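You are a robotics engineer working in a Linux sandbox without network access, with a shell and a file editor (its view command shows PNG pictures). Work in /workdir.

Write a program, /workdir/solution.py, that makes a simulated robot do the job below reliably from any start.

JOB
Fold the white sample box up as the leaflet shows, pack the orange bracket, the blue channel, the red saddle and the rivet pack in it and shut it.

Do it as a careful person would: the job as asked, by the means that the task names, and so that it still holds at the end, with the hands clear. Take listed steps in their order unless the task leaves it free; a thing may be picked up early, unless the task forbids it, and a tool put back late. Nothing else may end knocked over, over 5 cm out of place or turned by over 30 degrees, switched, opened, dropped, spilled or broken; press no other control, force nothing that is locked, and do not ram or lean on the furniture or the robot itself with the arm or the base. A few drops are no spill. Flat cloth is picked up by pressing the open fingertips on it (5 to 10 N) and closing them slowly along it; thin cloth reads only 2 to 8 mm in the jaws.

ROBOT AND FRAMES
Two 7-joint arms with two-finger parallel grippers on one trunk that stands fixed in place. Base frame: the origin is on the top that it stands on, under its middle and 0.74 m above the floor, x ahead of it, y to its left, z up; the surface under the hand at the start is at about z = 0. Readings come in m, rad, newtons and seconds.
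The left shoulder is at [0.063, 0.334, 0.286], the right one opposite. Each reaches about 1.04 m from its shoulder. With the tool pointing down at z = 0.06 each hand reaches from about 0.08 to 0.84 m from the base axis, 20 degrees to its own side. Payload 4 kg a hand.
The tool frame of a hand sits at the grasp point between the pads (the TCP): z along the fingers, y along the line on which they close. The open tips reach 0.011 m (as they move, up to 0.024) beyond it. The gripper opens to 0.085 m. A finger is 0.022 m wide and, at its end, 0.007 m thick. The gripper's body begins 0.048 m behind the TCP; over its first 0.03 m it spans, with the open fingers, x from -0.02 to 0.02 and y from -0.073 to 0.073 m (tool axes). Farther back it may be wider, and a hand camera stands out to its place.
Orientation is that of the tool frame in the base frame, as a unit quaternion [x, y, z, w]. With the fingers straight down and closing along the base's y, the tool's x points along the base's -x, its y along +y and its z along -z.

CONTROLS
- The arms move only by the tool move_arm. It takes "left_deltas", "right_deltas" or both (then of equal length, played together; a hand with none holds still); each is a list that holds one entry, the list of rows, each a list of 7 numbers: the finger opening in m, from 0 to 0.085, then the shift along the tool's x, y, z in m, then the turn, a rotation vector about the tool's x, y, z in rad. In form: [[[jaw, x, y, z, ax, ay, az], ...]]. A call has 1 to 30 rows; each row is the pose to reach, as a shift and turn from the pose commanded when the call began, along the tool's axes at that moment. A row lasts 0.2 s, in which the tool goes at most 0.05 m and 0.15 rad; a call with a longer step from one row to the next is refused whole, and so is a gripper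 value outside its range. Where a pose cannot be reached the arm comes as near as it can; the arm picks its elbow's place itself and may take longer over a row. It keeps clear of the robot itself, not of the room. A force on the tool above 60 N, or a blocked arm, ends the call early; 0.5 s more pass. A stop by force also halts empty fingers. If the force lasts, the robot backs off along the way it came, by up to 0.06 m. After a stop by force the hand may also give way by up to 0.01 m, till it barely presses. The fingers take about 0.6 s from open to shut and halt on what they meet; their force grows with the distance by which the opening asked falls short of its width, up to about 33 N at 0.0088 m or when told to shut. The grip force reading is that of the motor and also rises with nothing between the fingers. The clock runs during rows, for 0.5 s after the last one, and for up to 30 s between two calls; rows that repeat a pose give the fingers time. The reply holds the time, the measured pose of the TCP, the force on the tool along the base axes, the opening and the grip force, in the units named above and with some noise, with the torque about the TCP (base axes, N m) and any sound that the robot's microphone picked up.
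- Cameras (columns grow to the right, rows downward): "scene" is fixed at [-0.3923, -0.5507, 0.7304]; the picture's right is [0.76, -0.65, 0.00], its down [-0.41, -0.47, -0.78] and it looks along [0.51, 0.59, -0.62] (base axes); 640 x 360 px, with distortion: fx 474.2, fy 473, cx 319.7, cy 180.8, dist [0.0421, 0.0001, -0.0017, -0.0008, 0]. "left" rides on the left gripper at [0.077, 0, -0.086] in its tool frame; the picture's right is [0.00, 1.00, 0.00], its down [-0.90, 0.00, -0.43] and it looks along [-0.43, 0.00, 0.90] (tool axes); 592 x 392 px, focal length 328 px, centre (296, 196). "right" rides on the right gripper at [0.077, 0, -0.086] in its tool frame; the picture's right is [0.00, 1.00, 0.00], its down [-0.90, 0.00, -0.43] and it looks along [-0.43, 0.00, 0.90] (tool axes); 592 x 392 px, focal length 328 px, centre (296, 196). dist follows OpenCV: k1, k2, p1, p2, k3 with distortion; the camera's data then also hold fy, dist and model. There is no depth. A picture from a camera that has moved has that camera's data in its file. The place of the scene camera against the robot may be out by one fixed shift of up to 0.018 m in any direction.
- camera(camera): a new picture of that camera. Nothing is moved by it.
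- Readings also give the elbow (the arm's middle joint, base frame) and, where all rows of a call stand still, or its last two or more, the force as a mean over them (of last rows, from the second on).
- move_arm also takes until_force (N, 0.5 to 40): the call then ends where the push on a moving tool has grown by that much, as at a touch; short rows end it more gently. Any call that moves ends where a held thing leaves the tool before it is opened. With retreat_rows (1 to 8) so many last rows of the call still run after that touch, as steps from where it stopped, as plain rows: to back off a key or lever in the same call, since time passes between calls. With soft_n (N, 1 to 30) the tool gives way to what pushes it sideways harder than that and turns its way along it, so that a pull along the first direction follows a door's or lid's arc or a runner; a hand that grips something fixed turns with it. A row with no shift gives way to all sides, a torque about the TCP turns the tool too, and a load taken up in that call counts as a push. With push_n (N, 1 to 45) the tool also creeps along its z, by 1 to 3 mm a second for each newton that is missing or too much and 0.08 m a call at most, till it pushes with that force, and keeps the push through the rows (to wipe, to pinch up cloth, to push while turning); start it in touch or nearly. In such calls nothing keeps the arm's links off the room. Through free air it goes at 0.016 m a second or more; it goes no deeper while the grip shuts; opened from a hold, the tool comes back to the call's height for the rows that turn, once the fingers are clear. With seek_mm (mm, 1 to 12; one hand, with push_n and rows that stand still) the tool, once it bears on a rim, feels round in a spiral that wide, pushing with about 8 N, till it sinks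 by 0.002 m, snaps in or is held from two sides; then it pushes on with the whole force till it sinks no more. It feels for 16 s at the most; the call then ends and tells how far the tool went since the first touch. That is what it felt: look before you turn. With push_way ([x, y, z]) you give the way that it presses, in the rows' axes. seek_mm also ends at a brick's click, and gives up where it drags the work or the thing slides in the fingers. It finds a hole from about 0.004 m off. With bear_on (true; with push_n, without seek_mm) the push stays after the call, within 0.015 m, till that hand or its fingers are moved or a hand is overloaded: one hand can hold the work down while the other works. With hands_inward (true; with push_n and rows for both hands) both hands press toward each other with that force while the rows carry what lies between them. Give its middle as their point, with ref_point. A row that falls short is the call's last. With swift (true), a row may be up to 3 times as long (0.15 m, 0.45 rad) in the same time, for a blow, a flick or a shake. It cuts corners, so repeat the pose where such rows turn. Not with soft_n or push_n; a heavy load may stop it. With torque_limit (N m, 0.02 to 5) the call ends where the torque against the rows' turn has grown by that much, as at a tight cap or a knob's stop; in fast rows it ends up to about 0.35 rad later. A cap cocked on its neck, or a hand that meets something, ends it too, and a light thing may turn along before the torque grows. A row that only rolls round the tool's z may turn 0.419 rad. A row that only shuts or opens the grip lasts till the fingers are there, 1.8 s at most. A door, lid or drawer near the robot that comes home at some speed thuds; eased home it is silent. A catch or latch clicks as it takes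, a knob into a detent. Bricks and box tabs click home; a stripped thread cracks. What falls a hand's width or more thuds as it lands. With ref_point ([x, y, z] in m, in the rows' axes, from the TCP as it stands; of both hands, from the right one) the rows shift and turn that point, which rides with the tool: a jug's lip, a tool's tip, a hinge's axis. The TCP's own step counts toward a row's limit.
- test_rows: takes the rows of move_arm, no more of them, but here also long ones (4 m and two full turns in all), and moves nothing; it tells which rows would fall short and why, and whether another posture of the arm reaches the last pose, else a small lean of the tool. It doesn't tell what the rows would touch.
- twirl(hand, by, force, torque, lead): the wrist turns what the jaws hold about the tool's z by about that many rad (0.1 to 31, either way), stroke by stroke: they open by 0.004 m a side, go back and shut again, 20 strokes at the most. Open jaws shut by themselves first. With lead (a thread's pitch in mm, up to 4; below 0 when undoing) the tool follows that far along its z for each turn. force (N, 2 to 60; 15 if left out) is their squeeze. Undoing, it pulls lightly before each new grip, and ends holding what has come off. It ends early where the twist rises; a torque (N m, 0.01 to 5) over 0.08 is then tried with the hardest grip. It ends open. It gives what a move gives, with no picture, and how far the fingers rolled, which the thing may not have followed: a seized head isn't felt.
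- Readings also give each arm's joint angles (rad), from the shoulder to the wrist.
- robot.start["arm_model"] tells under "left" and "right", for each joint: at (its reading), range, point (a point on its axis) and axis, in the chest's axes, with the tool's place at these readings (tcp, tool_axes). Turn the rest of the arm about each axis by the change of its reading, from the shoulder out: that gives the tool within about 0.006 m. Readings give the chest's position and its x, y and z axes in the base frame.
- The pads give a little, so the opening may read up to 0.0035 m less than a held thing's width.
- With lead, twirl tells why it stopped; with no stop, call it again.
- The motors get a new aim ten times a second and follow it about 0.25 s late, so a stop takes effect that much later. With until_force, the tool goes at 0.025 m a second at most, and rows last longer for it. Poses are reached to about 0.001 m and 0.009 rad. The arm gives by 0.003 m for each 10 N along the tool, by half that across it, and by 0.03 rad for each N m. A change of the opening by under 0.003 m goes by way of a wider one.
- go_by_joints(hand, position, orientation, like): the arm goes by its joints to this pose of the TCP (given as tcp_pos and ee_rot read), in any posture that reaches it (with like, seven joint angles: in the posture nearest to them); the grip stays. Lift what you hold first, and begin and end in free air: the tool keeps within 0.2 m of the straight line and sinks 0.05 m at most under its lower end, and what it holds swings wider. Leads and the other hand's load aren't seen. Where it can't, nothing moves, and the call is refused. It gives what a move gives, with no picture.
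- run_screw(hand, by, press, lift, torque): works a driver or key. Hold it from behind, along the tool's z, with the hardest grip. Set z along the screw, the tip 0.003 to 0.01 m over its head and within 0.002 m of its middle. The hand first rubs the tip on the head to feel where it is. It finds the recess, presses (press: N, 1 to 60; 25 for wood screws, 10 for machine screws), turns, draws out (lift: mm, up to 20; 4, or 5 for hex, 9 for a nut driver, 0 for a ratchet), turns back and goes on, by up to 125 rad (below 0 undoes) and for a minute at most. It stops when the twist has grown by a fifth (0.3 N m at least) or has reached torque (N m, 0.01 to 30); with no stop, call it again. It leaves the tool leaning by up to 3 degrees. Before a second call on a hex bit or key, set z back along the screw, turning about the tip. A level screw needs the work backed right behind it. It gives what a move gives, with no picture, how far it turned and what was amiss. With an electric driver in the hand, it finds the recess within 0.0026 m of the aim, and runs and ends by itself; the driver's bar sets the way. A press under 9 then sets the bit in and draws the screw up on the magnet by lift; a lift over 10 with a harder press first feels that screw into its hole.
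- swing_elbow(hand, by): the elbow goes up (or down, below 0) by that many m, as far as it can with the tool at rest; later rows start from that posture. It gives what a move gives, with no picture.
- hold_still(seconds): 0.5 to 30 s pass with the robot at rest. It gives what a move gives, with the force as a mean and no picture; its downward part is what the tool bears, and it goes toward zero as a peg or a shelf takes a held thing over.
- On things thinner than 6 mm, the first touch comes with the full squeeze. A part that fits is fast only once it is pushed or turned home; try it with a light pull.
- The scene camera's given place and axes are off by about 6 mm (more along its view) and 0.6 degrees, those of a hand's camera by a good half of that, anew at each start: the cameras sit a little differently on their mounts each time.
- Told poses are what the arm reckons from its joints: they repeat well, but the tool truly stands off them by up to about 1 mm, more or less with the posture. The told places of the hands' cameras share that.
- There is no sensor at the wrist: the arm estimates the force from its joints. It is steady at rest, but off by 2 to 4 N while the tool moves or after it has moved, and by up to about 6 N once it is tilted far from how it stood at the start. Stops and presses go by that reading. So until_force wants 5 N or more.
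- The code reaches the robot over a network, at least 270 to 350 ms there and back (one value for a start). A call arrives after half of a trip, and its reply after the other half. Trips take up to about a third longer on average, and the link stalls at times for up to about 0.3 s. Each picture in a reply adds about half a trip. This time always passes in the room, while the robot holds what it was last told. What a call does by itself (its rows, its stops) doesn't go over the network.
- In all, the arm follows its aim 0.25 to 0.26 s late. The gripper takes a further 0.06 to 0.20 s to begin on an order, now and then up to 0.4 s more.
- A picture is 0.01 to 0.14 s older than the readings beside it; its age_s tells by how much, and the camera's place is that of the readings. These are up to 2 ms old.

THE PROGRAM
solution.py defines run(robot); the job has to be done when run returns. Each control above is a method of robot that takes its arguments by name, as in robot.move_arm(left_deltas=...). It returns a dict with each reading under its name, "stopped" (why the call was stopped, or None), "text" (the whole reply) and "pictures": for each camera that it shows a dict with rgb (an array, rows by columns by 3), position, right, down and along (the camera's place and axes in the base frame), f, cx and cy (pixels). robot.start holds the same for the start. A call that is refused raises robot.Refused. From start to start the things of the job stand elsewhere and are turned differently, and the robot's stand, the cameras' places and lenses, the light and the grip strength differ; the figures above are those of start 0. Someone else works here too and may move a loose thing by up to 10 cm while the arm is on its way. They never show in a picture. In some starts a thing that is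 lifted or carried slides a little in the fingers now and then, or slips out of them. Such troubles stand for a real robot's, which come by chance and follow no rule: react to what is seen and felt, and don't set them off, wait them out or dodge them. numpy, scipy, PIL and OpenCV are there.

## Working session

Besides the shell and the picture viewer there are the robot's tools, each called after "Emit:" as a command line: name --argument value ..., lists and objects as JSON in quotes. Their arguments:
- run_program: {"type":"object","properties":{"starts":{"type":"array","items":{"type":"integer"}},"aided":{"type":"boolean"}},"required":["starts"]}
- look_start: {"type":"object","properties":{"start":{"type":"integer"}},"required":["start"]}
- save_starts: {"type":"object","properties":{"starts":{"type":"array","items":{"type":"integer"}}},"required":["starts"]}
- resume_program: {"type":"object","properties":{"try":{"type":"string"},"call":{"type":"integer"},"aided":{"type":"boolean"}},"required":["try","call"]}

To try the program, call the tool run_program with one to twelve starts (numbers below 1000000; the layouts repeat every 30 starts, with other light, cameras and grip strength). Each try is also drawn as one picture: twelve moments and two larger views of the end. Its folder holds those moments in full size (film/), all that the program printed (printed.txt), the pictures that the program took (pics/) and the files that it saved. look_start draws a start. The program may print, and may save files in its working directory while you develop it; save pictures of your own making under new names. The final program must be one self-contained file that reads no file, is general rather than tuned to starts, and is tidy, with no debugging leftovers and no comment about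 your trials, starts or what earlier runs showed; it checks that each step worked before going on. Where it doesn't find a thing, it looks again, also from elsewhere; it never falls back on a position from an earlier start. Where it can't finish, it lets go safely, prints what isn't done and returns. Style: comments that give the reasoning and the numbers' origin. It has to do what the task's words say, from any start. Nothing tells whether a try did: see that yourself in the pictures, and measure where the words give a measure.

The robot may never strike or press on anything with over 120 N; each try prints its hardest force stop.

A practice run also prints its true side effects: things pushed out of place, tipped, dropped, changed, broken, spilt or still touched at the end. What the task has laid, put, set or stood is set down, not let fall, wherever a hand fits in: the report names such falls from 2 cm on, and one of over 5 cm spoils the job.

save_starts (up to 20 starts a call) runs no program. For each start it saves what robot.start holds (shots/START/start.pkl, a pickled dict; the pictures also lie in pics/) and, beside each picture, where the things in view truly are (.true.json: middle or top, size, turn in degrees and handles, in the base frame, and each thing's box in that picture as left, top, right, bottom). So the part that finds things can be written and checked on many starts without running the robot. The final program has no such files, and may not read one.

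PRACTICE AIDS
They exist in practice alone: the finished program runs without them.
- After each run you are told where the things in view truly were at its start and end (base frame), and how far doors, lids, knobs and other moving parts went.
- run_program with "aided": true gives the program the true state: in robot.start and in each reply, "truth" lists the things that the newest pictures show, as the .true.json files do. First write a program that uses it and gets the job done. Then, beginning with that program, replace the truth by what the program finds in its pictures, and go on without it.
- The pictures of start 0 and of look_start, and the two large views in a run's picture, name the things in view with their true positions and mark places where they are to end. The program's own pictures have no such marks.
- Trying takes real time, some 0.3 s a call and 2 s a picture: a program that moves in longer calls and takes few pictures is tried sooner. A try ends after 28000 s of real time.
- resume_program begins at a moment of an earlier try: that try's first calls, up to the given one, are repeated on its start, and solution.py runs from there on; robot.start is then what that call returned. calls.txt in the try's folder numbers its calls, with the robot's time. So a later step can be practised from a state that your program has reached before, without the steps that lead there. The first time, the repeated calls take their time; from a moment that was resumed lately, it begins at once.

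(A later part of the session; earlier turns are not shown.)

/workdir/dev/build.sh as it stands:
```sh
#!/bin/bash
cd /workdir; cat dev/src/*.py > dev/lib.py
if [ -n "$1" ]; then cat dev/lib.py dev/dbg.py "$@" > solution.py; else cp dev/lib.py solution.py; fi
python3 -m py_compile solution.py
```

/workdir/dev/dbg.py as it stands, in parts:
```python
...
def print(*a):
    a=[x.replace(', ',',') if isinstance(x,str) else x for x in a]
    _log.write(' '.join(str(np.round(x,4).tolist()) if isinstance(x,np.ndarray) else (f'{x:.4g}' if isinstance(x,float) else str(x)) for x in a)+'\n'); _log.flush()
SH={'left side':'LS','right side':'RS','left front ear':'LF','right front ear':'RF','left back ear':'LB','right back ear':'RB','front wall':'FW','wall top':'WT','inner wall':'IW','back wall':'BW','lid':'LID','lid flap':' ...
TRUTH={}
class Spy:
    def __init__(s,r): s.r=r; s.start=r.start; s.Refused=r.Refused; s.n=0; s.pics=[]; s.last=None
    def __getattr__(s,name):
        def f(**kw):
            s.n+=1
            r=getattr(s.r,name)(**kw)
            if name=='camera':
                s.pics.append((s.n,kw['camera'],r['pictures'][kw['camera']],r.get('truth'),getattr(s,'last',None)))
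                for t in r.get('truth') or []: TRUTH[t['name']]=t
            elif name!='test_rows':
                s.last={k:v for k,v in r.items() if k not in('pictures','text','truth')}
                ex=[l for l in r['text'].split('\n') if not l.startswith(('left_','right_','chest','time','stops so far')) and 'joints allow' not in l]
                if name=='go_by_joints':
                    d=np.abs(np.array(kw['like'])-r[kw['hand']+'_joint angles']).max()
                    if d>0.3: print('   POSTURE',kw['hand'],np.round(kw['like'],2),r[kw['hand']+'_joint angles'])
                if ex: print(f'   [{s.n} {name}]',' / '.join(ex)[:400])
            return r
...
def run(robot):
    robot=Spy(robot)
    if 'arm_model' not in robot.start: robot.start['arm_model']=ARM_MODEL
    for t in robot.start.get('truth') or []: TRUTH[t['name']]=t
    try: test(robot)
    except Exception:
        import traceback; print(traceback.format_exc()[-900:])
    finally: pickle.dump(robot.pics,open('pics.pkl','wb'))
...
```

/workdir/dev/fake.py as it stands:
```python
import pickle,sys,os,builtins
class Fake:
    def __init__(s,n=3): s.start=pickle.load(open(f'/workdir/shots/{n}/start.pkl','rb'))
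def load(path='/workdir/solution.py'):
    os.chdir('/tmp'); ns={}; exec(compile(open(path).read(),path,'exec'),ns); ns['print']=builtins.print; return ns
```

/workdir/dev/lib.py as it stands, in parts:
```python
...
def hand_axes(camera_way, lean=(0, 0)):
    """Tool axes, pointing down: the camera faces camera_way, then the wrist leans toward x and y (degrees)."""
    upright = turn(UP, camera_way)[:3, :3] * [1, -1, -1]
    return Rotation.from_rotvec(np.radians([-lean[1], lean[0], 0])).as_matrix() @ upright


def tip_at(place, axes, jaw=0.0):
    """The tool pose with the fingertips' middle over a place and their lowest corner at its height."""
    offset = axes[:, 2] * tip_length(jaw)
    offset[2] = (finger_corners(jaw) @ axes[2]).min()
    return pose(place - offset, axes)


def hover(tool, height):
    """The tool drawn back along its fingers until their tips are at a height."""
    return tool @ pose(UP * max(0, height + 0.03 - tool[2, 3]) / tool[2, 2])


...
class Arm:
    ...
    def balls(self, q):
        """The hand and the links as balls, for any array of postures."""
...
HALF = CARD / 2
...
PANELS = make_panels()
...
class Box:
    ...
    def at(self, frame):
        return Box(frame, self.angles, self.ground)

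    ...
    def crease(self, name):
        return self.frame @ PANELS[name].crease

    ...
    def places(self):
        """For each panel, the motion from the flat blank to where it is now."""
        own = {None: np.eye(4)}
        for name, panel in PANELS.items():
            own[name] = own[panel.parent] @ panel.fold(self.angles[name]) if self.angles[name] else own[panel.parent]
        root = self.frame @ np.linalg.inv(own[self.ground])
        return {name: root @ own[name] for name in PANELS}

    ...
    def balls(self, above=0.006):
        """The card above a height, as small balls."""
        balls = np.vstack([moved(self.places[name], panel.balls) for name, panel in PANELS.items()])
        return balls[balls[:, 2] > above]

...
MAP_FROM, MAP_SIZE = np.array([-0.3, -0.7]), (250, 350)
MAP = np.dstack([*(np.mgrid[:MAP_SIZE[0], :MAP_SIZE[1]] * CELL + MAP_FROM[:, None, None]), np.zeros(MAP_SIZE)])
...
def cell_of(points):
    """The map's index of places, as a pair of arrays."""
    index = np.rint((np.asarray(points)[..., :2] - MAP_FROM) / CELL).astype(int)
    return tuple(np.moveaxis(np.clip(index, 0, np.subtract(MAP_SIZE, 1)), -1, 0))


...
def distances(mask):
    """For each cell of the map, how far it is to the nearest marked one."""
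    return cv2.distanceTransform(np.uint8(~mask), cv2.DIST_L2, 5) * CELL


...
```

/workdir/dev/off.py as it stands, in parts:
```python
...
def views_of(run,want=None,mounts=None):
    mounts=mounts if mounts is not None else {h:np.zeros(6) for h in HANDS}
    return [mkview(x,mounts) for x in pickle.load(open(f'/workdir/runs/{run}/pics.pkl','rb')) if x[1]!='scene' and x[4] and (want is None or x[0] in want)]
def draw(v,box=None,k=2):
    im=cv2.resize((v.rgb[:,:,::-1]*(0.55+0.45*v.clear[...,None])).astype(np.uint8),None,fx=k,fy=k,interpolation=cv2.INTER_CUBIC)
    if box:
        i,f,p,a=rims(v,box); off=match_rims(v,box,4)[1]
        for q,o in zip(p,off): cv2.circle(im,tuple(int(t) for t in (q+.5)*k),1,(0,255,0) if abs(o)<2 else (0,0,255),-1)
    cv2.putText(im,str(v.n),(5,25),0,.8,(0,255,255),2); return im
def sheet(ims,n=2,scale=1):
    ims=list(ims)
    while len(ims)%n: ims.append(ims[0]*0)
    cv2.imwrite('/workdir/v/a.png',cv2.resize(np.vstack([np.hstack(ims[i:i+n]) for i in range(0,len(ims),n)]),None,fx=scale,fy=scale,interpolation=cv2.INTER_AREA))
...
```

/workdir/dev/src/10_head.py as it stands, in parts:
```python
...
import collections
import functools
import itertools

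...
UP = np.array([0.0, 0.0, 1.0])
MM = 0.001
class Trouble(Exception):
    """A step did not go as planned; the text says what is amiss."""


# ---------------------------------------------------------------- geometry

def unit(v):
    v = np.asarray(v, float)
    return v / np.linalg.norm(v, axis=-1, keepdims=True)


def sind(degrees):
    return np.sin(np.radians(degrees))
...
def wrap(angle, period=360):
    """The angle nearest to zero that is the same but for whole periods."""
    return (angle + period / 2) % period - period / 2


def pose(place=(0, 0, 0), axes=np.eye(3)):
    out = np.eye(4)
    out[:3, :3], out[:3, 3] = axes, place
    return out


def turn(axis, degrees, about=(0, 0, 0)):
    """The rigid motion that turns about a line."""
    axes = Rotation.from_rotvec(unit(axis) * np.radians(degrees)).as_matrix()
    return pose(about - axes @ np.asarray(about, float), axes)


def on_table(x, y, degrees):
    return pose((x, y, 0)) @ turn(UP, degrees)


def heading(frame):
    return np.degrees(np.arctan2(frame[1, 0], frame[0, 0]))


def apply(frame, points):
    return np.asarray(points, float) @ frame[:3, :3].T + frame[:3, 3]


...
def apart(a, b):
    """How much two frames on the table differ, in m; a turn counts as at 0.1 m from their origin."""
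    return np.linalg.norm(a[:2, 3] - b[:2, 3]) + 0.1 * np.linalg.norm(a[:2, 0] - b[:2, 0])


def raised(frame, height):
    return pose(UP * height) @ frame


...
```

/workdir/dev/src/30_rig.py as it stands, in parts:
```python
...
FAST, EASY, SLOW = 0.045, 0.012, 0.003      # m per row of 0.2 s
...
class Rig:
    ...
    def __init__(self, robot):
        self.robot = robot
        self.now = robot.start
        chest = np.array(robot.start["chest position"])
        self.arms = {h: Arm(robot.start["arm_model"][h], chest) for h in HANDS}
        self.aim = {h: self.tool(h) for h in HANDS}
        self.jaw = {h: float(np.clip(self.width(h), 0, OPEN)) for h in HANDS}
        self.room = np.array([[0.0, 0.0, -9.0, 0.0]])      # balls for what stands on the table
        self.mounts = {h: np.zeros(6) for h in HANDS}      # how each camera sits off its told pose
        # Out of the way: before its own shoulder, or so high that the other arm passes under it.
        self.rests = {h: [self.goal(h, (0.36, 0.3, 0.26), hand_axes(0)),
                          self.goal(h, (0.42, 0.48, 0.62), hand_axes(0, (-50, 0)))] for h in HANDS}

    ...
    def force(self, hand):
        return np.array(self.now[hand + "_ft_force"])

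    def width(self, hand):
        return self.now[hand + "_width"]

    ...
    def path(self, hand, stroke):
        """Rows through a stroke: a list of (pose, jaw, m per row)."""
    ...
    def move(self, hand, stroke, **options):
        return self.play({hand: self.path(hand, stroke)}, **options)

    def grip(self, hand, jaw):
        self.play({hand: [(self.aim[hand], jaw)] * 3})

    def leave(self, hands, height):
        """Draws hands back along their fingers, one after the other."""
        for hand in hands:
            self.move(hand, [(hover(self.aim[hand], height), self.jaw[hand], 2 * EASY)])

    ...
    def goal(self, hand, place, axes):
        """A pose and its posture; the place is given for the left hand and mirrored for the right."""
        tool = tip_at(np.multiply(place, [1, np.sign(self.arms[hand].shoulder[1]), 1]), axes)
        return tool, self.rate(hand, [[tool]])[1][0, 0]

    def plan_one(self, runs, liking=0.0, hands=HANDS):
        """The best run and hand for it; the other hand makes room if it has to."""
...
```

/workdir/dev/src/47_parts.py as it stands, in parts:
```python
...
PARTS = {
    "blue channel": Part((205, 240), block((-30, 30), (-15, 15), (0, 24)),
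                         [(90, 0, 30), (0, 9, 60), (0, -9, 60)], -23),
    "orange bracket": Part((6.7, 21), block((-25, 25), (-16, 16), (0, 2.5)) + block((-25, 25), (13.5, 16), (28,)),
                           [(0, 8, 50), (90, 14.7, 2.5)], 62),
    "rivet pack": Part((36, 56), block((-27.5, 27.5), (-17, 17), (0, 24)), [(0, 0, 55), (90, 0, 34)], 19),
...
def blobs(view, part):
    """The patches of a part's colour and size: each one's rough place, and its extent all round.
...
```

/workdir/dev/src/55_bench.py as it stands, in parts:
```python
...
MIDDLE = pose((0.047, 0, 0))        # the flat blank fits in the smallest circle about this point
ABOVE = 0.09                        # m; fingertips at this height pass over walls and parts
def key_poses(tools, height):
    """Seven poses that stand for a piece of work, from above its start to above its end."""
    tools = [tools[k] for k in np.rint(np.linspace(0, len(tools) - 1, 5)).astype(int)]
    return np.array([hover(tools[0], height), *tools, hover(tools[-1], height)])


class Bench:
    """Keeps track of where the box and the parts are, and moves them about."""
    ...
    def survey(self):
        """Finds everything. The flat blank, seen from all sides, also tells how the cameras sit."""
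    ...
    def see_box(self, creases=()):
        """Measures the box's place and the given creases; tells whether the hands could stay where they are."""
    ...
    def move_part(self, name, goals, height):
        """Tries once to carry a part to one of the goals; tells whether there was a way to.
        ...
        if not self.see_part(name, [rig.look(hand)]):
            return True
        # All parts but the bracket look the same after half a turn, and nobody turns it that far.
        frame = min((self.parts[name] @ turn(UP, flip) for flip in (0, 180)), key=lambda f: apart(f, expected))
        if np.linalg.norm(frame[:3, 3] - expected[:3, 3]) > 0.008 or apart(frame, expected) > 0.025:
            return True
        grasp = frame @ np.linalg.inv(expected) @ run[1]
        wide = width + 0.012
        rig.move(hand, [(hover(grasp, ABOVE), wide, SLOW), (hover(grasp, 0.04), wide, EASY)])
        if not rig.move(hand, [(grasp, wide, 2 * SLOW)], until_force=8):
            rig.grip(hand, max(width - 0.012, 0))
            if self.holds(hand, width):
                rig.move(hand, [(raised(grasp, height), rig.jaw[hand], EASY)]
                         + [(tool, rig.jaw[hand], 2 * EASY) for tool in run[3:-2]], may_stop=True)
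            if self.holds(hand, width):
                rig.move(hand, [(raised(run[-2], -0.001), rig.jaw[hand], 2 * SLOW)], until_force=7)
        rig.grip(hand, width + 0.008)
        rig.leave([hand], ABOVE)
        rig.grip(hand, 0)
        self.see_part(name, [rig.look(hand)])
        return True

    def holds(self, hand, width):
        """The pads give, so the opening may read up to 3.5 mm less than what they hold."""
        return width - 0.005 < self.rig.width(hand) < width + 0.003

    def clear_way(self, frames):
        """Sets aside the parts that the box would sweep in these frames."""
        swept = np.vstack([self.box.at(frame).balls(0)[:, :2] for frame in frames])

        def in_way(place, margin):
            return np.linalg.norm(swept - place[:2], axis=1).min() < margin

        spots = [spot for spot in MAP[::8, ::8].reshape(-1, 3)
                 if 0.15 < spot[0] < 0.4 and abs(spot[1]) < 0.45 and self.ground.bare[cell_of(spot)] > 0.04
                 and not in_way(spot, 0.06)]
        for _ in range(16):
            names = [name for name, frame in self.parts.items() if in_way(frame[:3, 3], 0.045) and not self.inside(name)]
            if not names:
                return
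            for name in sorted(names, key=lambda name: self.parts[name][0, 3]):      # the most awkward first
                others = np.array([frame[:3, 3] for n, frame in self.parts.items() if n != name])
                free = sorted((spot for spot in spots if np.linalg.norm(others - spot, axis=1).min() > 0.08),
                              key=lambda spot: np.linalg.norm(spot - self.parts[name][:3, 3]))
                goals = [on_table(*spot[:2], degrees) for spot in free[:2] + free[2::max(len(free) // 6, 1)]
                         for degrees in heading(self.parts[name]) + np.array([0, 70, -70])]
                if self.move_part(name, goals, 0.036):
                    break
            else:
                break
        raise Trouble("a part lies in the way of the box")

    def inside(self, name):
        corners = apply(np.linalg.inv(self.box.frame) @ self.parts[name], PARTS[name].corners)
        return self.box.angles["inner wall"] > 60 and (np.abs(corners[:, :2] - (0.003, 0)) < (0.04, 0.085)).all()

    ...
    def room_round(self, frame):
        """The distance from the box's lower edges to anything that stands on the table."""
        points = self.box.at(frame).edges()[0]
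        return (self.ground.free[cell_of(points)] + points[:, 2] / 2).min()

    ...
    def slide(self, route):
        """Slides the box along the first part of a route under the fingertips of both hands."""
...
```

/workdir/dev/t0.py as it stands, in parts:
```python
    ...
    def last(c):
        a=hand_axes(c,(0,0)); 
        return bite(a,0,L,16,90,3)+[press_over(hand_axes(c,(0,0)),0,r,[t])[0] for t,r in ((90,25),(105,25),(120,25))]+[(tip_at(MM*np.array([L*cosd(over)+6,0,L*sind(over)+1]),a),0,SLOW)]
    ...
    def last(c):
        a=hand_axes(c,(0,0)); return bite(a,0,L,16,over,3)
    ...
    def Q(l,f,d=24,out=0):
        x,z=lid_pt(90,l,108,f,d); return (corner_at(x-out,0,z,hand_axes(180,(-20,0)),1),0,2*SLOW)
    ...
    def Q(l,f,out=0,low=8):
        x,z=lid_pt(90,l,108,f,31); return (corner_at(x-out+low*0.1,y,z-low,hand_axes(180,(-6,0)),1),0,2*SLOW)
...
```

```bash
cd /workdir && python3 - <<'E'
p='dev/src/10_head.py'; s=open(p).read()
s=s.replace("import functools\n","import contextlib\nimport functools\n")
s=s.replace('''what is amiss."""
''','''what is amiss."""


@contextlib.contextmanager
def attempt():
    """Cuts a stretch of work short at a trouble; the check that follows it decides how to go on."""
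    try:
        yield
    except Trouble as why:
        print("Broke off a try:", why)
''')
open(p,'w').write(s)
p='dev/src/30_rig.py'; s=open(p).read()
s=s.replace('''[self.goal(h, (0.36, 0.3, 0.26), hand_axes(0)),
                          self.goal(h, (0.42, 0.48, 0.62), hand_axes(0, (-50, 0)))]''','''[self.goal(h, (0.42, 0.26, 0.22), hand_axes(0)),
                          self.goal(h, (0.45, 0.5, 0.45), hand_axes(0, (-8, 0)))]''')
open(p,'w').write(s)
p='dev/src/55_bench.py'; s=open(p).read()
a=s.index("        rig.move(hand, [(hover(grasp, ABOVE), wide"); b=s.index("        rig.grip(hand, width + 0.008)")
s=s[:a]+'''        with attempt():
            rig.move(hand, [(hover(grasp, ABOVE), wide, SLOW), (hover(grasp, 0.04), wide, EASY)])
            if rig.move(hand, [(grasp, wide, 2 * SLOW)], until_force=8):
                raise Trouble(f"the fingers do not get round the {name}")
            rig.grip(hand, max(width - 0.012, 0))
            if not self.holds(hand, width):
                raise Trouble(f"the {name} is not properly between the fingers")
            rig.move(hand, [(raised(grasp, height), rig.jaw[hand], EASY)]
                     + [(tool, rig.jaw[hand], 2 * EASY) for tool in run[3:-2]])
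        if self.holds(hand, width):
            down = raised(rig.aim[hand], run[-2][2, 3] - 0.001 - rig.aim[hand][2, 3])
            rig.move(hand, [(down, rig.jaw[hand], SLOW)], until_force=7)
'''+s[b:]
s=s.replace("        rig.grip(hand, width + 0.008)","        rig.grip(hand, max(width, rig.width(hand)) + 0.008)")
s=s.replace("return width - 0.005 < self.rig.width(hand)","return max(width - 0.005, 0.0003) < self.rig.width(hand)")
a=s.index("    def clear_way"); b=s.index("    def inside")
s=s[:a]+'''    def set_aside(self, name, taken, near, headings):
        """Tries to put a part on bare table near a place, away from the taken ground and the other parts."""
        others = np.array([frame[:3, 3] for n, frame in self.parts.items() if n != name])
        free = (self.ground.bare > 0.04) & (taken > 0.06) & (np.abs(MAP - (0.27, 0, 0)) < (0.12, 0.45, 1)).all(2)
        spots = sorted((spot for spot in MAP[::8, ::8][free[::8, ::8]] if np.linalg.norm(others - spot, axis=1).min() > 0.08),
                       key=lambda spot: np.linalg.norm(spot - near))
        spots = spots[:2] + spots[2::len(spots) // 6 + 1]
        return self.move_part(name, [on_table(*spot[:2], degrees) for spot in spots for degrees in headings], 0.036)

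    def swept(self, frames):
        """For each cell of the map, how far it is from the box in any of these frames."""
        mask = np.zeros(MAP_SIZE, bool)
        for frame in frames:
            mask[cell_of(self.box.at(frame).balls(0))] = True
        return distances(mask)

    def clear_way(self, frames):
        """Sets aside the parts that the box would sweep in these frames, the most awkward first."""
        swept = self.swept(frames)
        for _ in range(16):
            in_way = sorted((frame[0, 3], name, frame) for name, frame in self.parts.items()
                            if swept[cell_of(frame[:3, 3])] < 0.045 and not self.inside(name, 0.015))
            if not in_way:
                return
            if not any(self.set_aside(name, swept, frame[:3, 3], heading(frame) + np.array([0, 70, -70]))
                       for _, name, frame in in_way):
                break
        raise Trouble("a part lies in the way of the box")

'''+s[b:]
s=s.replace('''    def inside(self, name):
''','''    def inside(self, name, slack=0.0):
        """Whether a part lies in the tray, clear of where the lid's flap and wings go."""
''').replace("< (0.04, 0.085)).all()","- slack < (0.04, 0.085)).all()")
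s=s.rstrip()+'''

    def carry(self, route):
        """Takes the tray by its double front wall and leads it along the first part of a route."""
        rig, box = self.rig, self.box
        grasps = [PANELS["front wall"].crease @ tip_at(MM * np.array([-3.5, y, 18]), hand_axes(way, (0, lean)))
                  for lean in (0, 15, -15) for y in (0, 50, -50) for way in (90, -90)]
        for count in (20, 8, 3):
            frames = [box.frame, *route[:count]]
            runs = np.array([key_poses(frames @ grasp, ABOVE) for grasp in grasps])
            plan = rig.plan_one(runs, np.linspace(0, -0.2, len(runs)))
            if plan.ease > 0.25:
                break
        if plan.ease <= 0:
            raise Trouble("the hands cannot reach the box")
        rig.travel(plan.goals, ABOVE - 0.03)
        if self.see_box() and apart(box.frame, self.box.frame) < 0.008:
            hand, grasp = plan.hand, self.box.frame @ grasps[plan.work]
            with attempt():
                rig.move(hand, [(hover(grasp, 0.05), 0.026, EASY), (grasp, 0.026, 2 * SLOW)])
                rig.grip(hand, 0)
                rig.move(hand, [(frame @ grasps[plan.work], 0, EASY) for frame in frames[1:]])
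            frame = rig.aim[hand] @ np.linalg.inv(grasps[plan.work])
            self.box = box.at(on_table(*frame[:2, 3], heading(frame)))
            rig.grip(hand, 0.026)
            rig.leave([hand], ABOVE)
            rig.grip(hand, 0)
            self.see_box()

    def shift(self, goal):
        """Brings the box to another place on the table."""
        for _ in range(16):
            if apart(self.box.frame, goal) < 0.012:
                return
            route = self.route(goal)
            self.clear_way(route)
            if self.box.angles["inner wall"] > 60 and self.box.ground == "base":
                self.carry(route)
            else:
                self.slide(route)
        raise Trouble("the box does not follow the hands")

    def stations(self, home):
        """Places for the box, nearest to home first, with table under its base and nothing standing close."""
        frames = [pose((x, y, 0)) @ home @ turn(UP, degrees) for x in np.arange(-3, 4) * 0.02
                  for y in np.arange(-3, 4) * 0.04 for degrees in (0, 25, -25)]
        return sorted((f for f in frames if self.room_round(f) > 0.02 and self.ground.bare[cell_of(f[:3, 3])] > 0.075),
                      key=lambda f: apart(f, home))


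'''
open(p,'w').write(s)
E
python3 v/plan1.py | grep -v '|     $'
cat > dev/t.py <<'E'
def test(robot):
    B=Bench(robot); watch(B,robot)
    B.survey(); print({h:(m*1000).round(1).tolist() for h,m in B.rig.mounts.items()})
    S=B.stations(on_table(.21,0,180))[0]; print('station',xyh(S))
    B.clear_way(B.route(S)+[S@MIDDLE@turn(UP,a)@np.linalg.inv(MIDDLE) for a in range(0,360,15)])
    B.shift(S)
E
cat >> dev/dbg.py <<'E'
def xyh(F): return ','.join(f'{v:.0f}' for v in (F[0,3]*1000,F[1,3]*1000,heading(F)))
AB={n:SH[n.replace('flap','lid flap').replace(' wing',' lid wing')] for n in PANELS if n!='base'}
TN={n:'white sample box '+n.replace('flap','lid flap').replace(' wing',' lid wing') for n in AB}
SHARE=[0]; _fit=fit_box
def fit_box(*a,**k):
    r=_fit(*a,**k); SHARE[0]=r[1]; return r
def box_error(box):
    A=[];Q=[]
    for n in ('back wall','front wall','left side','right side'):
        if TN[n] in TRUTH and 'pivot' in TRUTH[TN[n]]: A.append(apply(box.places['base'],PANELS[n].crease[:3,3]+UP*HALF*MM)); Q.append(TRUTH[TN[n]]['pivot'])
    if len(A)<2: return ''
    A=np.array(A)[:,:2];Q=np.array(Q)[:,:2]; a,b=Q-Q.mean(0),A-A.mean(0); e=(A-Q).mean(0)@box.frame[:2,:2]*1000
    return f"e{e[0]:+.1f}{e[1]:+.1f}{np.degrees(np.arctan2((a[:,0]*b[:,1]-a[:,1]*b[:,0]).sum(),(a*b).sum())):+.1f}"
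STATES={}; SHOWN={}
def watch(B,robot):
    def tag(): return f"#{robot.n+BASE[0]} t{B.rig.now['time']:.0f}"
    def hook(obj,name,after):
        f=getattr(obj,name)
        def g(*a,**k):
            r=f(*a,**k); after(r,*a); return r
        setattr(obj,name,g)
    def save():
        STATES[robot.n+BASE[0]]=dict(frame=B.box.frame,angles=dict(B.box.angles),ground=B.box.ground,parts=dict(B.parts),mounts=dict(B.rig.mounts),aim=dict(B.rig.aim),jaw=dict(B.rig.jaw),call=robot.lastmove+BASE[0])
        pickle.dump((STATES,B.ground.__dict__),open('states.pkl','wb'))
    def boxlog(r,*a):
        out=[]
        for n,s in AB.items():
            v=(round(B.box.angles[n]),round(TRUTH.get(TN[n],{}).get('now',0)))
            if max(abs(np.subtract(v,SHOWN.get(n,(0,0)))))>1: out.append(f'{s}={v[0]}/{v[1]}'); SHOWN[n]=v
        print(tag(),'box' if r is not False else 'BOX SOUGHT',xyh(B.box.frame),f's{SHARE[0]:.2f}',box_error(B.box),*out); save()
    def partlog(r,name,*a):
        F=B.parts[name]; t=TRUTH.get(name)
        print(tag(),name[:3] if r else name[:3]+' SOUGHT',xyh(F),f"e{((F[:2,3]-t['centre'][:2])*1000).round().astype(int).tolist()} {wrap(heading(F)-t['yaw']-90*('red' in name),360 if 'or' in name else 180):.0f} {'TILT %d'%t['tilt'] if t['tilt'] else ''}" if t else ''); save()
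    hook(B,'see_box',boxlog); hook(B,'survey',boxlog); hook(B,'see_part',partlog); B.boxlog=boxlog
    hook(B.rig,'press',lambda r,h,t,n:abs(B.rig.force(h)[2]-n)>6 and print('   press',h[0],n,B.rig.force(h)))
    hook(B,'holds',lambda r,h,w:r or print('   holds',r,w,B.rig.width(h)))
    _p=B.rig.travel
    def travel(goals,floor):
        p=next((p for p in PLANS[::-1] if p.goals is goals),None)
        if p and p.ease<0.6: print(f'   plan {p.hand[0]} ease {p.ease:.2f} w{p.work} h{p.help}')
        _p(goals,floor)
    B.rig.travel=travel
    for n in ('plan_one','plan_two'): hook(B.rig,n,lambda r,*a:PLANS.append(r))
PLANS=[]; BASE=[0]
E
python3 - <<'E'
p='/workdir/dev/dbg.py'; s=open(p).read()
s=s.replace("            elif name!='test_rows':\n","            elif name!='test_rows':\n                s.lastmove=s.n\n").replace("s.pics=[]; s.last=None","s.pics=[]; s.last=None; s.lastmove=0")
s=s.replace("for t in r.get('truth') or []: TRUTH[t['name']]=t","if s.n==s.lastmove+1: TRUTH.clear()\n                for t in r.get('truth') or []: TRUTH[t['name']]=t")
s=s.replace("f'   [{s.n} {name}]'","f'   [{s.n+BASE[0]} {name}]'")
open(p,'w').write(s)
E
dev/build.sh dev/t.py
```

```text
0 ora:r0.9 w50 l10 |      ora:r0.9 w50 l10
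2 |      red:l0.5 w27 l10
3 |      blu:r0.5 w60 l30 ora:l0.6 w2 l30
5 |      red:l0.9 w27 l20
6 |      red:l0.7 w27 l20
10 |      red:l0.9 w27 l10
11 |      red:l0.5 w27 l10
12 |      riv:l0.2 w55 l30 red:r0.8 w27 l20
13 |      riv:l0.8 w55 l20
14 riv:l0.9 w55 l0 ora:l0.9 w50 l20 |      riv:l0.9 w55 l0
16 |      riv:NO2
19 |      riv:r0.3 w55 l20
21 |      red:l0.6 w27 l20
24 |      red:l0.6 w27 l10
26 blu:l0.9 w60 l20 |      ora:l0.9 w50 l10
28 |      riv:l0.3 w55 l10 red:NO2
[(array([ 0.19,  0.21,  0.  ,  1.84,  0.  ,  1.1 , -0.19]), np.float64(0.4176224041591776)), (array([-0.46,  0.19, -0.  ,  1.11, -0.06,  1.71,  0.45]), np.float64(0.32952504343024636))]
```

Emit:
run_program --starts '[0,9,15,23]' --aided true

```text
start 0: the program ran to its end; ended at 810 s after 203 calls; force stops 0; side effects: none; picture: runs/059_start0/film.png
truly, at the start (base frame, m): white sample box middle [0.117, -0.159, 0.002], turned -102.0 degrees; orange bracket middle [0.004, 0.17, 0.014], turned 27.0 degrees; white sample box inside top [0.118, -0.159, 0.003], turned -102.0 degrees; blue channel middle [0.179, 0.088, 0.012], turned -112.0 degrees; red saddle middle [0.191, -0.323, 0.012], turned 115.0 degrees; rivet pack middle [0.395, 0.046, 0.012], turned -180.0 degrees; leaflet middle [0.485, -0.218, 0.133], turned -98.0 degrees; white sample box lid flap middle [0.334, -0.204, 0.002], turned to 0.0 degrees (shut 90.0, open 0.0); white sample box left lid wing middle [0.29, -0.086, 0.002], turned to 0.0 degrees (shut 90.0, open 0.0); white sample box right lid wing middle [0.247, -0.294, 0.002], turned to 0.0 degrees (shut 90.0, open 0.0); white sample box lid middle [0.266, -0.19, 0.002], turned to -0.0 degrees (shut 90.0, open 0.0); white sample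 box left back ear middle [0.217, -0.061, 0.002], turned to 0.0 degrees (shut 90.0, open 0.0); white sample box back wall middle [0.194, -0.175, 0.002], turned to -0.0 degrees (shut 90.0, open 0.0); white sample box left side middle [0.14, -0.045, 0.002], turned to 0.0 degrees (shut 90.0, open 0.0); duct tape middle [0.54, 0.37, 0.024], turned -90.0 degrees; white sample box right side middle [0.093, -0.273, 0.002], turned to 0.0 degrees (shut 90.0, open 0.0)
truly, at the end (base frame, m): white sample box middle [0.117, -0.159, 0.002], turned -102.0 degrees; orange bracket middle [0.18, 0.291, 0.014], turned 97.0 degrees; white sample box inside top [0.118, -0.159, 0.003], turned -102.0 degrees; blue channel middle [0.179, 0.088, 0.012], turned -112.0 degrees; red saddle middle [0.191, -0.323, 0.012], turned 115.0 degrees; rivet pack middle [0.395, 0.046, 0.012], turned -180.0 degrees; leaflet middle [0.485, -0.218, 0.133], turned -98.0 degrees; white sample box lid middle [0.266, -0.19, 0.002], turned to -0.0 degrees (shut 90.0, open 0.0); white sample box left lid wing middle [0.29, -0.086, 0.002], turned to 0.0 degrees (shut 90.0, open 0.0); white sample box back wall middle [0.194, -0.175, 0.002], turned to -0.0 degrees (shut 90.0, open 0.0)
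truly, parts that move: white sample box lid flap turns from 90 (shut) to 0 (open) degrees: 0 at the start, 0 to 0 on the way, 0 at the end; white sample box left lid wing turns from 90 (shut) to 0 (open) degrees: 0 at the start, 0 to 0 on the way, 0 at the end; white sample box right lid wing turns from 90 (shut) to 0 (open) degrees: 0 at the start, 0 to 0 on the way, 0 at the end; white sample box lid turns from 90 (shut) to 0 (open) degrees: -0 at the start, -0 to -0 on the way, -0 at the end; white sample box left back ear turns from 90 (shut) to 0 (open) degrees: 0 at the start, 0 to 0 on the way, 0 at the end; white sample box back wall turns from 90 (shut) to 0 (open) degrees: -0 at the start, -0 to -0 on the way, -0 at the end; white sample box left side turns from 90 (shut) to 0 (open) degrees: 0 at the start, 0 to 0 on the way, 0 at the end; white sample box right side turns from 90 (shut) to 0 (open) degrees: 0 at the start, 0 to 0 on the way, 0 at the end

start 9: the program ran to its end; ended at 849 s after 202 calls; force stops 0; side effects: none; picture: runs/059_start9/film.png
truly, at the start (base frame, m): white sample box middle [0.224, 0.097, 0.002], turned 71.0 degrees; orange bracket middle [0.124, -0.21, 0.014], turned -9.0 degrees; white sample box inside top [0.223, 0.097, 0.003], turned 71.0 degrees; blue channel middle [0.163, -0.113, 0.012], turned 131.0 degrees; red saddle middle [0.218, 0.394, 0.012], turned 142.0 degrees; rivet pack middle [0.043, -0.095, 0.012], turned -100.0 degrees; white sample box right front ear middle [0.338, 0.181, 0.002], turned to 0.0 degrees (shut 90.0, open 0.0); white sample box inner wall middle [0.342, 0.057, 0.002], turned to -0.0 degrees (shut 90.0, open 0.0); white sample box left front ear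 middle [0.263, -0.039, 0.002], turned to 0.0 degrees (shut 90.0, open 0.0); white sample box wall top middle [0.321, 0.064, 0.002], turned to -0.0 degrees (shut 90.0, open 0.0); white sample box right side middle [0.262, 0.207, 0.002], turned to 0.0 degrees (shut 90.0, open 0.0); white sample box front wall middle [0.299, 0.071, 0.002], turned to -0.0 degrees (shut 90.0, open 0.0); white sample box left side middle [0.187, -0.013, 0.002], turned to 0.0 degrees (shut 90.0, open 0.0); white sample box right back ear middle [0.188, 0.232, 0.002], turned to 0.0 degrees (shut 90.0, open 0.0); white sample box left back ear middle [0.113, 0.013, 0.002], turned to 0.0 degrees (shut 90.0, open 0.0); white sample box back wall middle [0.15, 0.122, 0.002], turned to -0.0 degrees (shut 90.0, open 0.0)
truly, at the end (base frame, m): white sample box middle [0.224, 0.097, 0.002], turned 71.0 degrees; orange bracket middle [0.124, -0.21, 0.014], turned -9.0 degrees; white sample box inside top [0.223, 0.097, 0.003], turned 71.0 degrees; blue channel middle [0.163, -0.113, 0.012], turned 131.0 degrees; red saddle middle [0.218, 0.394, 0.012], turned 142.0 degrees; rivet pack middle [0.043, -0.095, 0.012], turned -100.0 degrees; white sample box right side middle [0.262, 0.207, 0.002], turned to 0.0 degrees (shut 90.0, open 0.0); white sample box right front ear middle [0.338, 0.181, 0.002], turned to 0.0 degrees (shut 90.0, open 0.0)
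truly, parts that move: white sample box right front ear turns from 90 (shut) to 0 (open) degrees: 0 at the start, 0 to 0 on the way, 0 at the end; white sample box inner wall turns from 90 (shut) to 0 (open) degrees: -0 at the start, -0 to -0 on the way, -0 at the end; white sample box left front ear turns from 90 (shut) to 0 (open) degrees: 0 at the start, 0 to 0 on the way, 0 at the end; white sample box wall top turns from 90 (shut) to 0 (open) degrees: -0 at the start, -0 to -0 on the way, -0 at the end; white sample box right side turns from 90 (shut) to 0 (open) degrees: 0 at the start, 0 to 0 on the way, 0 at the end; white sample box front wall turns from 90 (shut) to 0 (open) degrees: -0 at the start, -0 to -0 on the way, -0 at the end; white sample box left side turns from 90 (shut) to 0 (open) degrees: 0 at the start, 0 to 0 on the way, 0 at the end; white sample box right back ear turns from 90 (shut) to 0 (open) degrees: 0 at the start, 0 to 0 on the way, 0 at the end

start 15: the program ran to its end; ended at 363 s after 99 calls; force stops 0; side effects: none; picture: runs/059_start15/film.png
truly, at the start (base frame, m): white sample box middle [0.101, -0.171, 0.002], turned 157.0 degrees; orange bracket middle [0.415, 0.139, 0.014], turned 71.0 degrees; white sample box inside top [0.101, -0.172, 0.003], turned 157.0 degrees; red saddle middle [0.176, -0.368, 0.012], turned -13.0 degrees; rivet pack middle [0.211, 0.147, 0.012], turned 24.0 degrees; leaflet middle [0.452, -0.193, 0.133], turned -76.0 degrees; duct tape middle [0.54, 0.37, 0.024], turned -90.0 degrees; white sample box inner wall middle [0.149, -0.056, 0.002], turned to 0.0 degrees (shut 90.0, open 0.0); white sample box left front ear middle [0.239, -0.142, 0.002], turned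 to 0.0 degrees (shut 90.0, open 0.0); white sample box wall top middle [0.141, -0.077, 0.002], turned to -0.0 degrees (shut 90.0, open 0.0)
truly, at the end (base frame, m): white sample box middle [0.013, -0.125, 0.002], turned 147.0 degrees; orange bracket middle [0.415, 0.139, 0.014], turned 71.0 degrees; white sample box inside top [0.012, -0.126, 0.003], turned 147.0 degrees; blue channel middle [0.202, 0.243, 0.012], turned 100.0 degrees; rivet pack middle [0.307, 0.197, 0.012], turned 24.0 degrees
truly, parts that move: white sample box inner wall turns from 90 (shut) to 0 (open) degrees: 0 at the start, 0 to 0 on the way, 0 at the end; white sample box left front ear turns from 90 (shut) to 0 (open) degrees: 0 at the start, 0 to 0 on the way, 0 at the end; white sample box wall top turns from 90 (shut) to 0 (open) degrees: -0 at the start, -0 to -0 on the way, 0 at the end; white sample box left side turns from 90 (shut) to 0 (open) degrees: 0 at the start, 0 to 0 on the way, -0 at the end; white sample box left back ear turns from 90 (shut) to 0 (open) degrees: 0 at the start, 0 to 0.1 on the way, 0.1 at the end; white sample box left lid wing turns from 90 (shut) to 0 (open) degrees: 0 at the start, 0 to 0 on the way, 0 at the end; white sample box front wall turns from 90 (shut) to 0 (open) degrees: -0 at the start, -0 to -0 on the way, -0 at the end; white sample box back wall turns from 90 (shut) to 0 (open) degrees: -0 at the start, -0 to -0 on the way, 0 at the end

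start 23: the program ran to its end; ended at 815 s after 205 calls; force stops 0; side effects: none; picture: runs/059_start23/film.png
truly, at the start (base frame, m): white sample box middle [0.149, -0.059, 0.002], turned -88.0 degrees; orange bracket middle [0.2, 0.221, 0.014], turned 60.0 degrees; white sample box inside top [0.151, -0.059, 0.003], turned -88.0 degrees; blue channel middle [0.039, 0.178, 0.012], turned -31.0 degrees; red saddle middle [-0.003, -0.202, 0.012], turned 28.0 degrees; rivet pack middle [0.33, 0.161, 0.012], turned -59.0 degrees; leaflet middle [0.503, 0.05, 0.133], turned -89.0 degrees; white sample box lid flap middle [0.371, -0.051, 0.002], turned to 0.0 degrees (shut 90.0, open 0.0); white sample box right lid wing middle [0.308, -0.16, 0.002], turned to 0.0 degrees (shut 90.0, open 0.0); duct tape middle [0.54, 0.47, 0.024], turned -90.0 degrees; white sample box lid middle [0.301, -0.054, 0.002], turned to -0.0 degrees (shut 90.0, open 0.0); white sample box right back ear middle [0.231, -0.172, 0.002], turned to 0.0 degrees (shut 90.0, open 0.0); white sample box back wall middle [0.228, -0.057, 0.002], turned to -0.0 degrees (shut 90.0, open 0.0); white sample box left lid wing middle [0.3, 0.052, 0.002], turned to 0.0 degrees (shut 90.0, open 0.0); white sample box right side middle [0.153, -0.176, 0.002], turned to 0.0 degrees (shut 90.0, open 0.0); white sample box left back ear middle [0.223, 0.059, 0.002], turned to 0.0 degrees (shut 90.0, open 0.0)
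truly, at the end (base frame, m): white sample box middle [0.149, -0.059, 0.002], turned -88.0 degrees; orange bracket middle [0.2, 0.221, 0.014], turned 60.0 degrees; white sample box inside top [0.151, -0.059, 0.003], turned -88.0 degrees; blue channel middle [0.039, 0.178, 0.012], turned -31.0 degrees; red saddle middle [0.182, -0.315, 0.012], turned 27.0 degrees; rivet pack middle [0.33, 0.161, 0.012], turned -59.0 degrees; leaflet middle [0.503, 0.05, 0.133], turned -89.0 degrees; white sample box right lid wing middle [0.308, -0.16, 0.002], turned to 0.0 degrees (shut 90.0, open 0.0); white sample box right back ear middle [0.231, -0.172, 0.002], turned to 0.0 degrees (shut 90.0, open 0.0)
truly, parts that move: white sample box lid flap turns from 90 (shut) to 0 (open) degrees: 0 at the start, 0 to 0 on the way, 0 at the end; white sample box right lid wing turns from 90 (shut) to 0 (open) degrees: 0 at the start, 0 to 0 on the way, 0 at the end; white sample box lid turns from 90 (shut) to 0 (open) degrees: -0 at the start, -0 to -0 on the way, -0 at the end; white sample box right back ear turns from 90 (shut) to 0 (open) degrees: 0 at the start, 0 to 0 on the way, 0 at the end; white sample box back wall turns from 90 (shut) to 0 (open) degrees: -0 at the start, -0 to -0 on the way, -0 at the end; white sample box left lid wing turns from 90 (shut) to 0 (open) degrees: 0 at the start, 0 to 0 on the way, 0 at the end; white sample box right side turns from 90 (shut) to 0 (open) degrees: 0 at the start, 0 to 0 on the way, 0 at the end; white sample box left back ear turns from 90 (shut) to 0 (open) degrees: 0 at the start, 0 to 0 on the way, 0 at the end
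```

```bash
cd /workdir && cat > dev/last.sh <<'E'
#!/bin/bash
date; n=$(ls /workdir/runs | tail -1 | cut -d_ -f1); for d in /workdir/runs/${n}_*; do echo "== $(basename $d)"; if [ -n "$1" ]; then grep -E "$1" $d/log.txt; else cat $d/log.txt; fi; done
E
dev/last.sh
```

```text
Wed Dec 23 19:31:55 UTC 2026
== 059_start0
#27 t106 blu 178,88,68 e[-1,0] 0 
#27 t106 ora 6,170,26 e[2,0] -1 
#27 t106 riv 395,46,-2 e[0,0] -2 
#27 t106 red 191,-322,-154 e[0,1] 1 
#27 t106 box 117,-159,-12 s0.98 e-0.0+0.7-0.1
{'left': [-0.5, -0.2, 5.7, 1.8, 1.0, 4.3], 'right': [2.1, 0.5, 8.0, 1.5, 1.7, -5.0]}
station 210,0,180
#29 t124 ora 3,171,26 e[-1,1] -1 
#38 t145 ora 180,292,97 e[0,1] 0 
#49 t184 blu SOUGHT 178,88,69 e[-1,0] 1 
#60 t228 blu SOUGHT 178,88,69 e[-1,0] 1 
#71 t273 blu SOUGHT 178,88,68 e[-1,0] 0 
#82 t318 blu SOUGHT 178,88,69 e[-1,0] 1 
#93 t363 blu SOUGHT 178,88,70 e[-1,0] 2 
#104 t407 blu SOUGHT 178,88,-112 e[-1,0] 0 
#115 t452 blu SOUGHT 178,88,70 e[-1,0] 2 
#126 t496 blu SOUGHT 178,88,69 e[-1,0] 1 
#137 t541 blu SOUGHT 178,88,69 e[-1,0] 1 
#148 t586 blu SOUGHT 178,88,70 e[-1,0] 2 
#159 t630 blu SOUGHT 178,88,69 e[-1,0] 1 
#170 t675 blu SOUGHT 178,88,69 e[-1,0] 1 
#181 t719 blu SOUGHT 178,88,69 e[-1,0] 1 
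#192 t764 blu SOUGHT 178,88,-111 e[-1,0] 1 
#203 t809 blu SOUGHT 178,88,69 e[-1,0] 1 
Traceback (most recent call last):
  File "solution.py",line 1191,in run
    try: test(robot)
         ~~~~^^^^^^^
  File "solution.py",line 1252,in test
    B.clear_way(B.route(S)+[S@MIDDLE@turn(UP,a)@np.linalg.inv(MIDDLE) for a in range(0,360,15)])
    ~~~~~~~~~~~^^^^^^^^^^^^^^^^^^^^^^^^^^^^^^^^^^^^^^^^^^^^^^^^^^^^^^^^^^^^^^^^^^^^^^^^^^^^^^^^^
  File "solution.py",line 1051,in clear_way
    raise Trouble("a part lies in the way of the box")
<run_path>.Trouble: a part lies in the way of the box

== 059_start15
#29 t118 blu 204,242,-79 
#29 t118 ora 417,140,70 e[2,1] -1 
#29 t118 riv 213,148,-157 e[2,1] -1 
#29 t118 red 176,-368,-103 e[0,0] 0 
#29 t118 box 102,-170,-113 s0.97 e-1.0+0.7-0.5
{'left': [2.9, -1.2, 4.3, 5.7, -1.6, 9.9], 'right': [-4.3, 4.1, -0.3, 1.0, 2.1, 5.2]}
station 150,0,180
#40 t171 red SOUGHT 175,-368,-103 e[-1,0] 0 
#51 t212 red SOUGHT 175,-368,-104 e[-1,0] -1 
#62 t253 red SOUGHT 175,-369,77 e[-1,-1] 0 
#64 t263 red 177,-369,-104 e[1,-1] -1 
#73 t282 red 210,-380,-103 e[0,-1] -0 
#77 t296 riv 213,147,24 e[2,0] 0 
#86 t314 riv 309,197,24 e[2,0] 0 
#99 t362 BOX SOUGHT 15,-124,-123 s0.94 
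Traceback (most recent call last):
  File "solution.py",line 1191,in run
    try: test(robot)
         ~~~~^^^^^^^
  File "solution.py",line 1253,in test
    B.shift(S)
    ~~~~~~~^^^
  File "solution.py",line 1139,in shift
    self.slide(route)
    ~~~~~~~~~~^^^^^^^
  File "solution.py",line 1090,in slide
    raise Trouble("the hands cannot reach the box")
<run_path>.Trouble: the hands cannot reach the box

== 059_start23
#27 t103 blu 39,177,150 e[0,-1] 1 
#27 t103 ora 199,220,61 e[-1,-1] 1 
#27 t103 riv 329,161,122 e[-1,0] 1 
#27 t103 red -3,-202,117 e[0,0] -1 
#27 t103 box 148,-60,2 s0.97 e-0.9-0.3-0.0
{'left': [0.3, -1.6, 6.0, 3.0, -0.1, -8.0], 'right': [1.2, -1.7, -4.8, 2.0, 6.6, 3.2]}
station 210,0,180
#30 t118 red -5,-204,118 e[-2,-2] 0 
#39 t137 red 180,-317,117 e[-2,-2] 0 
#51 t185 blu SOUGHT 37,177,-31 e[-2,-1] 0 
#62 t230 blu SOUGHT 37,177,-30 e[-2,-1] 1 
#73 t275 blu SOUGHT 38,177,-30 e[-1,-1] 1 
#84 t320 blu SOUGHT 37,177,150 e[-2,-1] 1 
#95 t364 blu SOUGHT 38,177,150 e[-1,-1] 1 
#106 t409 blu SOUGHT 38,177,-30 e[-1,-1] 1 
#117 t454 blu SOUGHT 37,177,-30 e[-2,-1] 1 
#128 t499 blu SOUGHT 37,177,-30 e[-2,-1] 1 
#139 t544 blu SOUGHT 37,177,-30 e[-2,-1] 1 
#150 t589 blu SOUGHT 37,177,-30 e[-2,-1] 1 
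#161 t634 blu SOUGHT 37,177,-31 e[-2,-1] 0 
#172 t679 blu SOUGHT 37,176,-29 e[-2,-2] 2 
#183 t724 blu SOUGHT 37,177,-29 e[-2,-1] 2 
#194 t769 blu SOUGHT 37,177,-30 e[-2,-1] 1 
#205 t814 blu SOUGHT 37,178,150 e[-2,0] 1 
Traceback (most recent call last):
  File "solution.py",line 1191,in run
    try: test(robot)
         ~~~~^^^^^^^
  File "solution.py",line 1252,in test
    B.clear_way(B.route(S)+[S@MIDDLE@turn(UP,a)@np.linalg.inv(MIDDLE) for a in range(0,360,15)])
    ~~~~~~~~~~~^^^^^^^^^^^^^^^^^^^^^^^^^^^^^^^^^^^^^^^^^^^^^^^^^^^^^^^^^^^^^^^^^^^^^^^^^^^^^^^^^
  File "solution.py",line 1051,in clear_way
    raise Trouble("a part lies in the way of the box")
<run_path>.Trouble: a part lies in the way of the box

== 059_start9
#26 t92 blu 162,-115,-49 e[-1,-2] -0 
#26 t92 ora 123,-213,-8 e[-1,-3] 1 
#26 t92 riv 43,-97,80 e[0,-2] 0 
#26 t92 red 219,393,-128 e[1,-1] -0 
#26 t92 box 225,96,161 s0.94 e-0.9+0.9+0.0
{'left': [-0.8, 0.1, -6.8, -7.4, 6.6, 2.7], 'right': [-0.1, -2.2, -4.9, -2.6, -1.8, 11.8]}
station 210,0,180
#37 t136 riv SOUGHT 43,-97,-99 e[0,-2] 1 
#48 t184 riv SOUGHT 42,-97,-100 e[-1,-2] 0 
#59 t231 riv SOUGHT 42,-97,81 e[-1,-2] 1 
#70 t279 riv SOUGHT 43,-97,-99 e[0,-2] 1 
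#81 t327 riv SOUGHT 43,-97,81 e[0,-2] 1 
#92 t374 riv SOUGHT 43,-97,81 e[0,-2] 1 
#103 t422 riv SOUGHT 43,-97,81 e[0,-2] 1 
#114 t470 riv SOUGHT 43,-97,81 e[0,-2] 1 
#125 t518 riv SOUGHT 42,-97,80 e[-1,-2] 0 
#136 t565 riv SOUGHT 42,-97,81 e[-1,-2] 1 
#147 t612 riv SOUGHT 42,-97,80 e[-1,-2] 0 
#158 t658 riv SOUGHT 42,-96,82 e[-1,-1] 2 
#169 t707 riv SOUGHT 43,-97,-99 e[0,-2] 1 
#180 t753 riv SOUGHT 42,-97,81 e[-1,-2] 1 
#191 t802 riv SOUGHT 42,-97,-99 e[-1,-2] 1 
#202 t848 riv SOUGHT 43,-98,-100 e[0,-3] 0 
Traceback (most recent call last):
  File "solution.py",line 1191,in run
    try: test(robot)
         ~~~~^^^^^^^
  File "solution.py",line 1252,in test
    B.clear_way(B.route(S)+[S@MIDDLE@turn(UP,a)@np.linalg.inv(MIDDLE) for a in range(0,360,15)])
    ~~~~~~~~~~~^^^^^^^^^^^^^^^^^^^^^^^^^^^^^^^^^^^^^^^^^^^^^^^^^^^^^^^^^^^^^^^^^^^^^^^^^^^^^^^^^
  File "solution.py",line 1051,in clear_way
    raise Trouble("a part lies in the way of the box")
<run_path>.Trouble: a part lies in the way of the box
```

```bash
cd /workdir
python3 - <<'E'
import sys; sys.path.insert(0,'/workdir/dev')
from off import *
ims=[]
for n,k,name in ((0,40,'blue channel'),(9,28,'rivet pack'),(23,42,'blue channel'),(15,31,'red saddle')):
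    v=views_of(f'059_start{n}',range(k,k+3))[0]; ims.append(draw(v,None,1)); print([(p[1].round(3),p[3].sum()) for p in blobs(v,PARTS[name])])
sheet(ims,2,0.8)
E
```

```text
[(array([0.179, 0.095, 0.012]), np.int64(13))]
[(array([ 0.045, -0.1  ,  0.012]), np.int64(13))]
[(array([0.044, 0.178, 0.012]), np.int64(13))]
[(array([ 0.173, -0.364,  0.012]), np.int64(24))]
```

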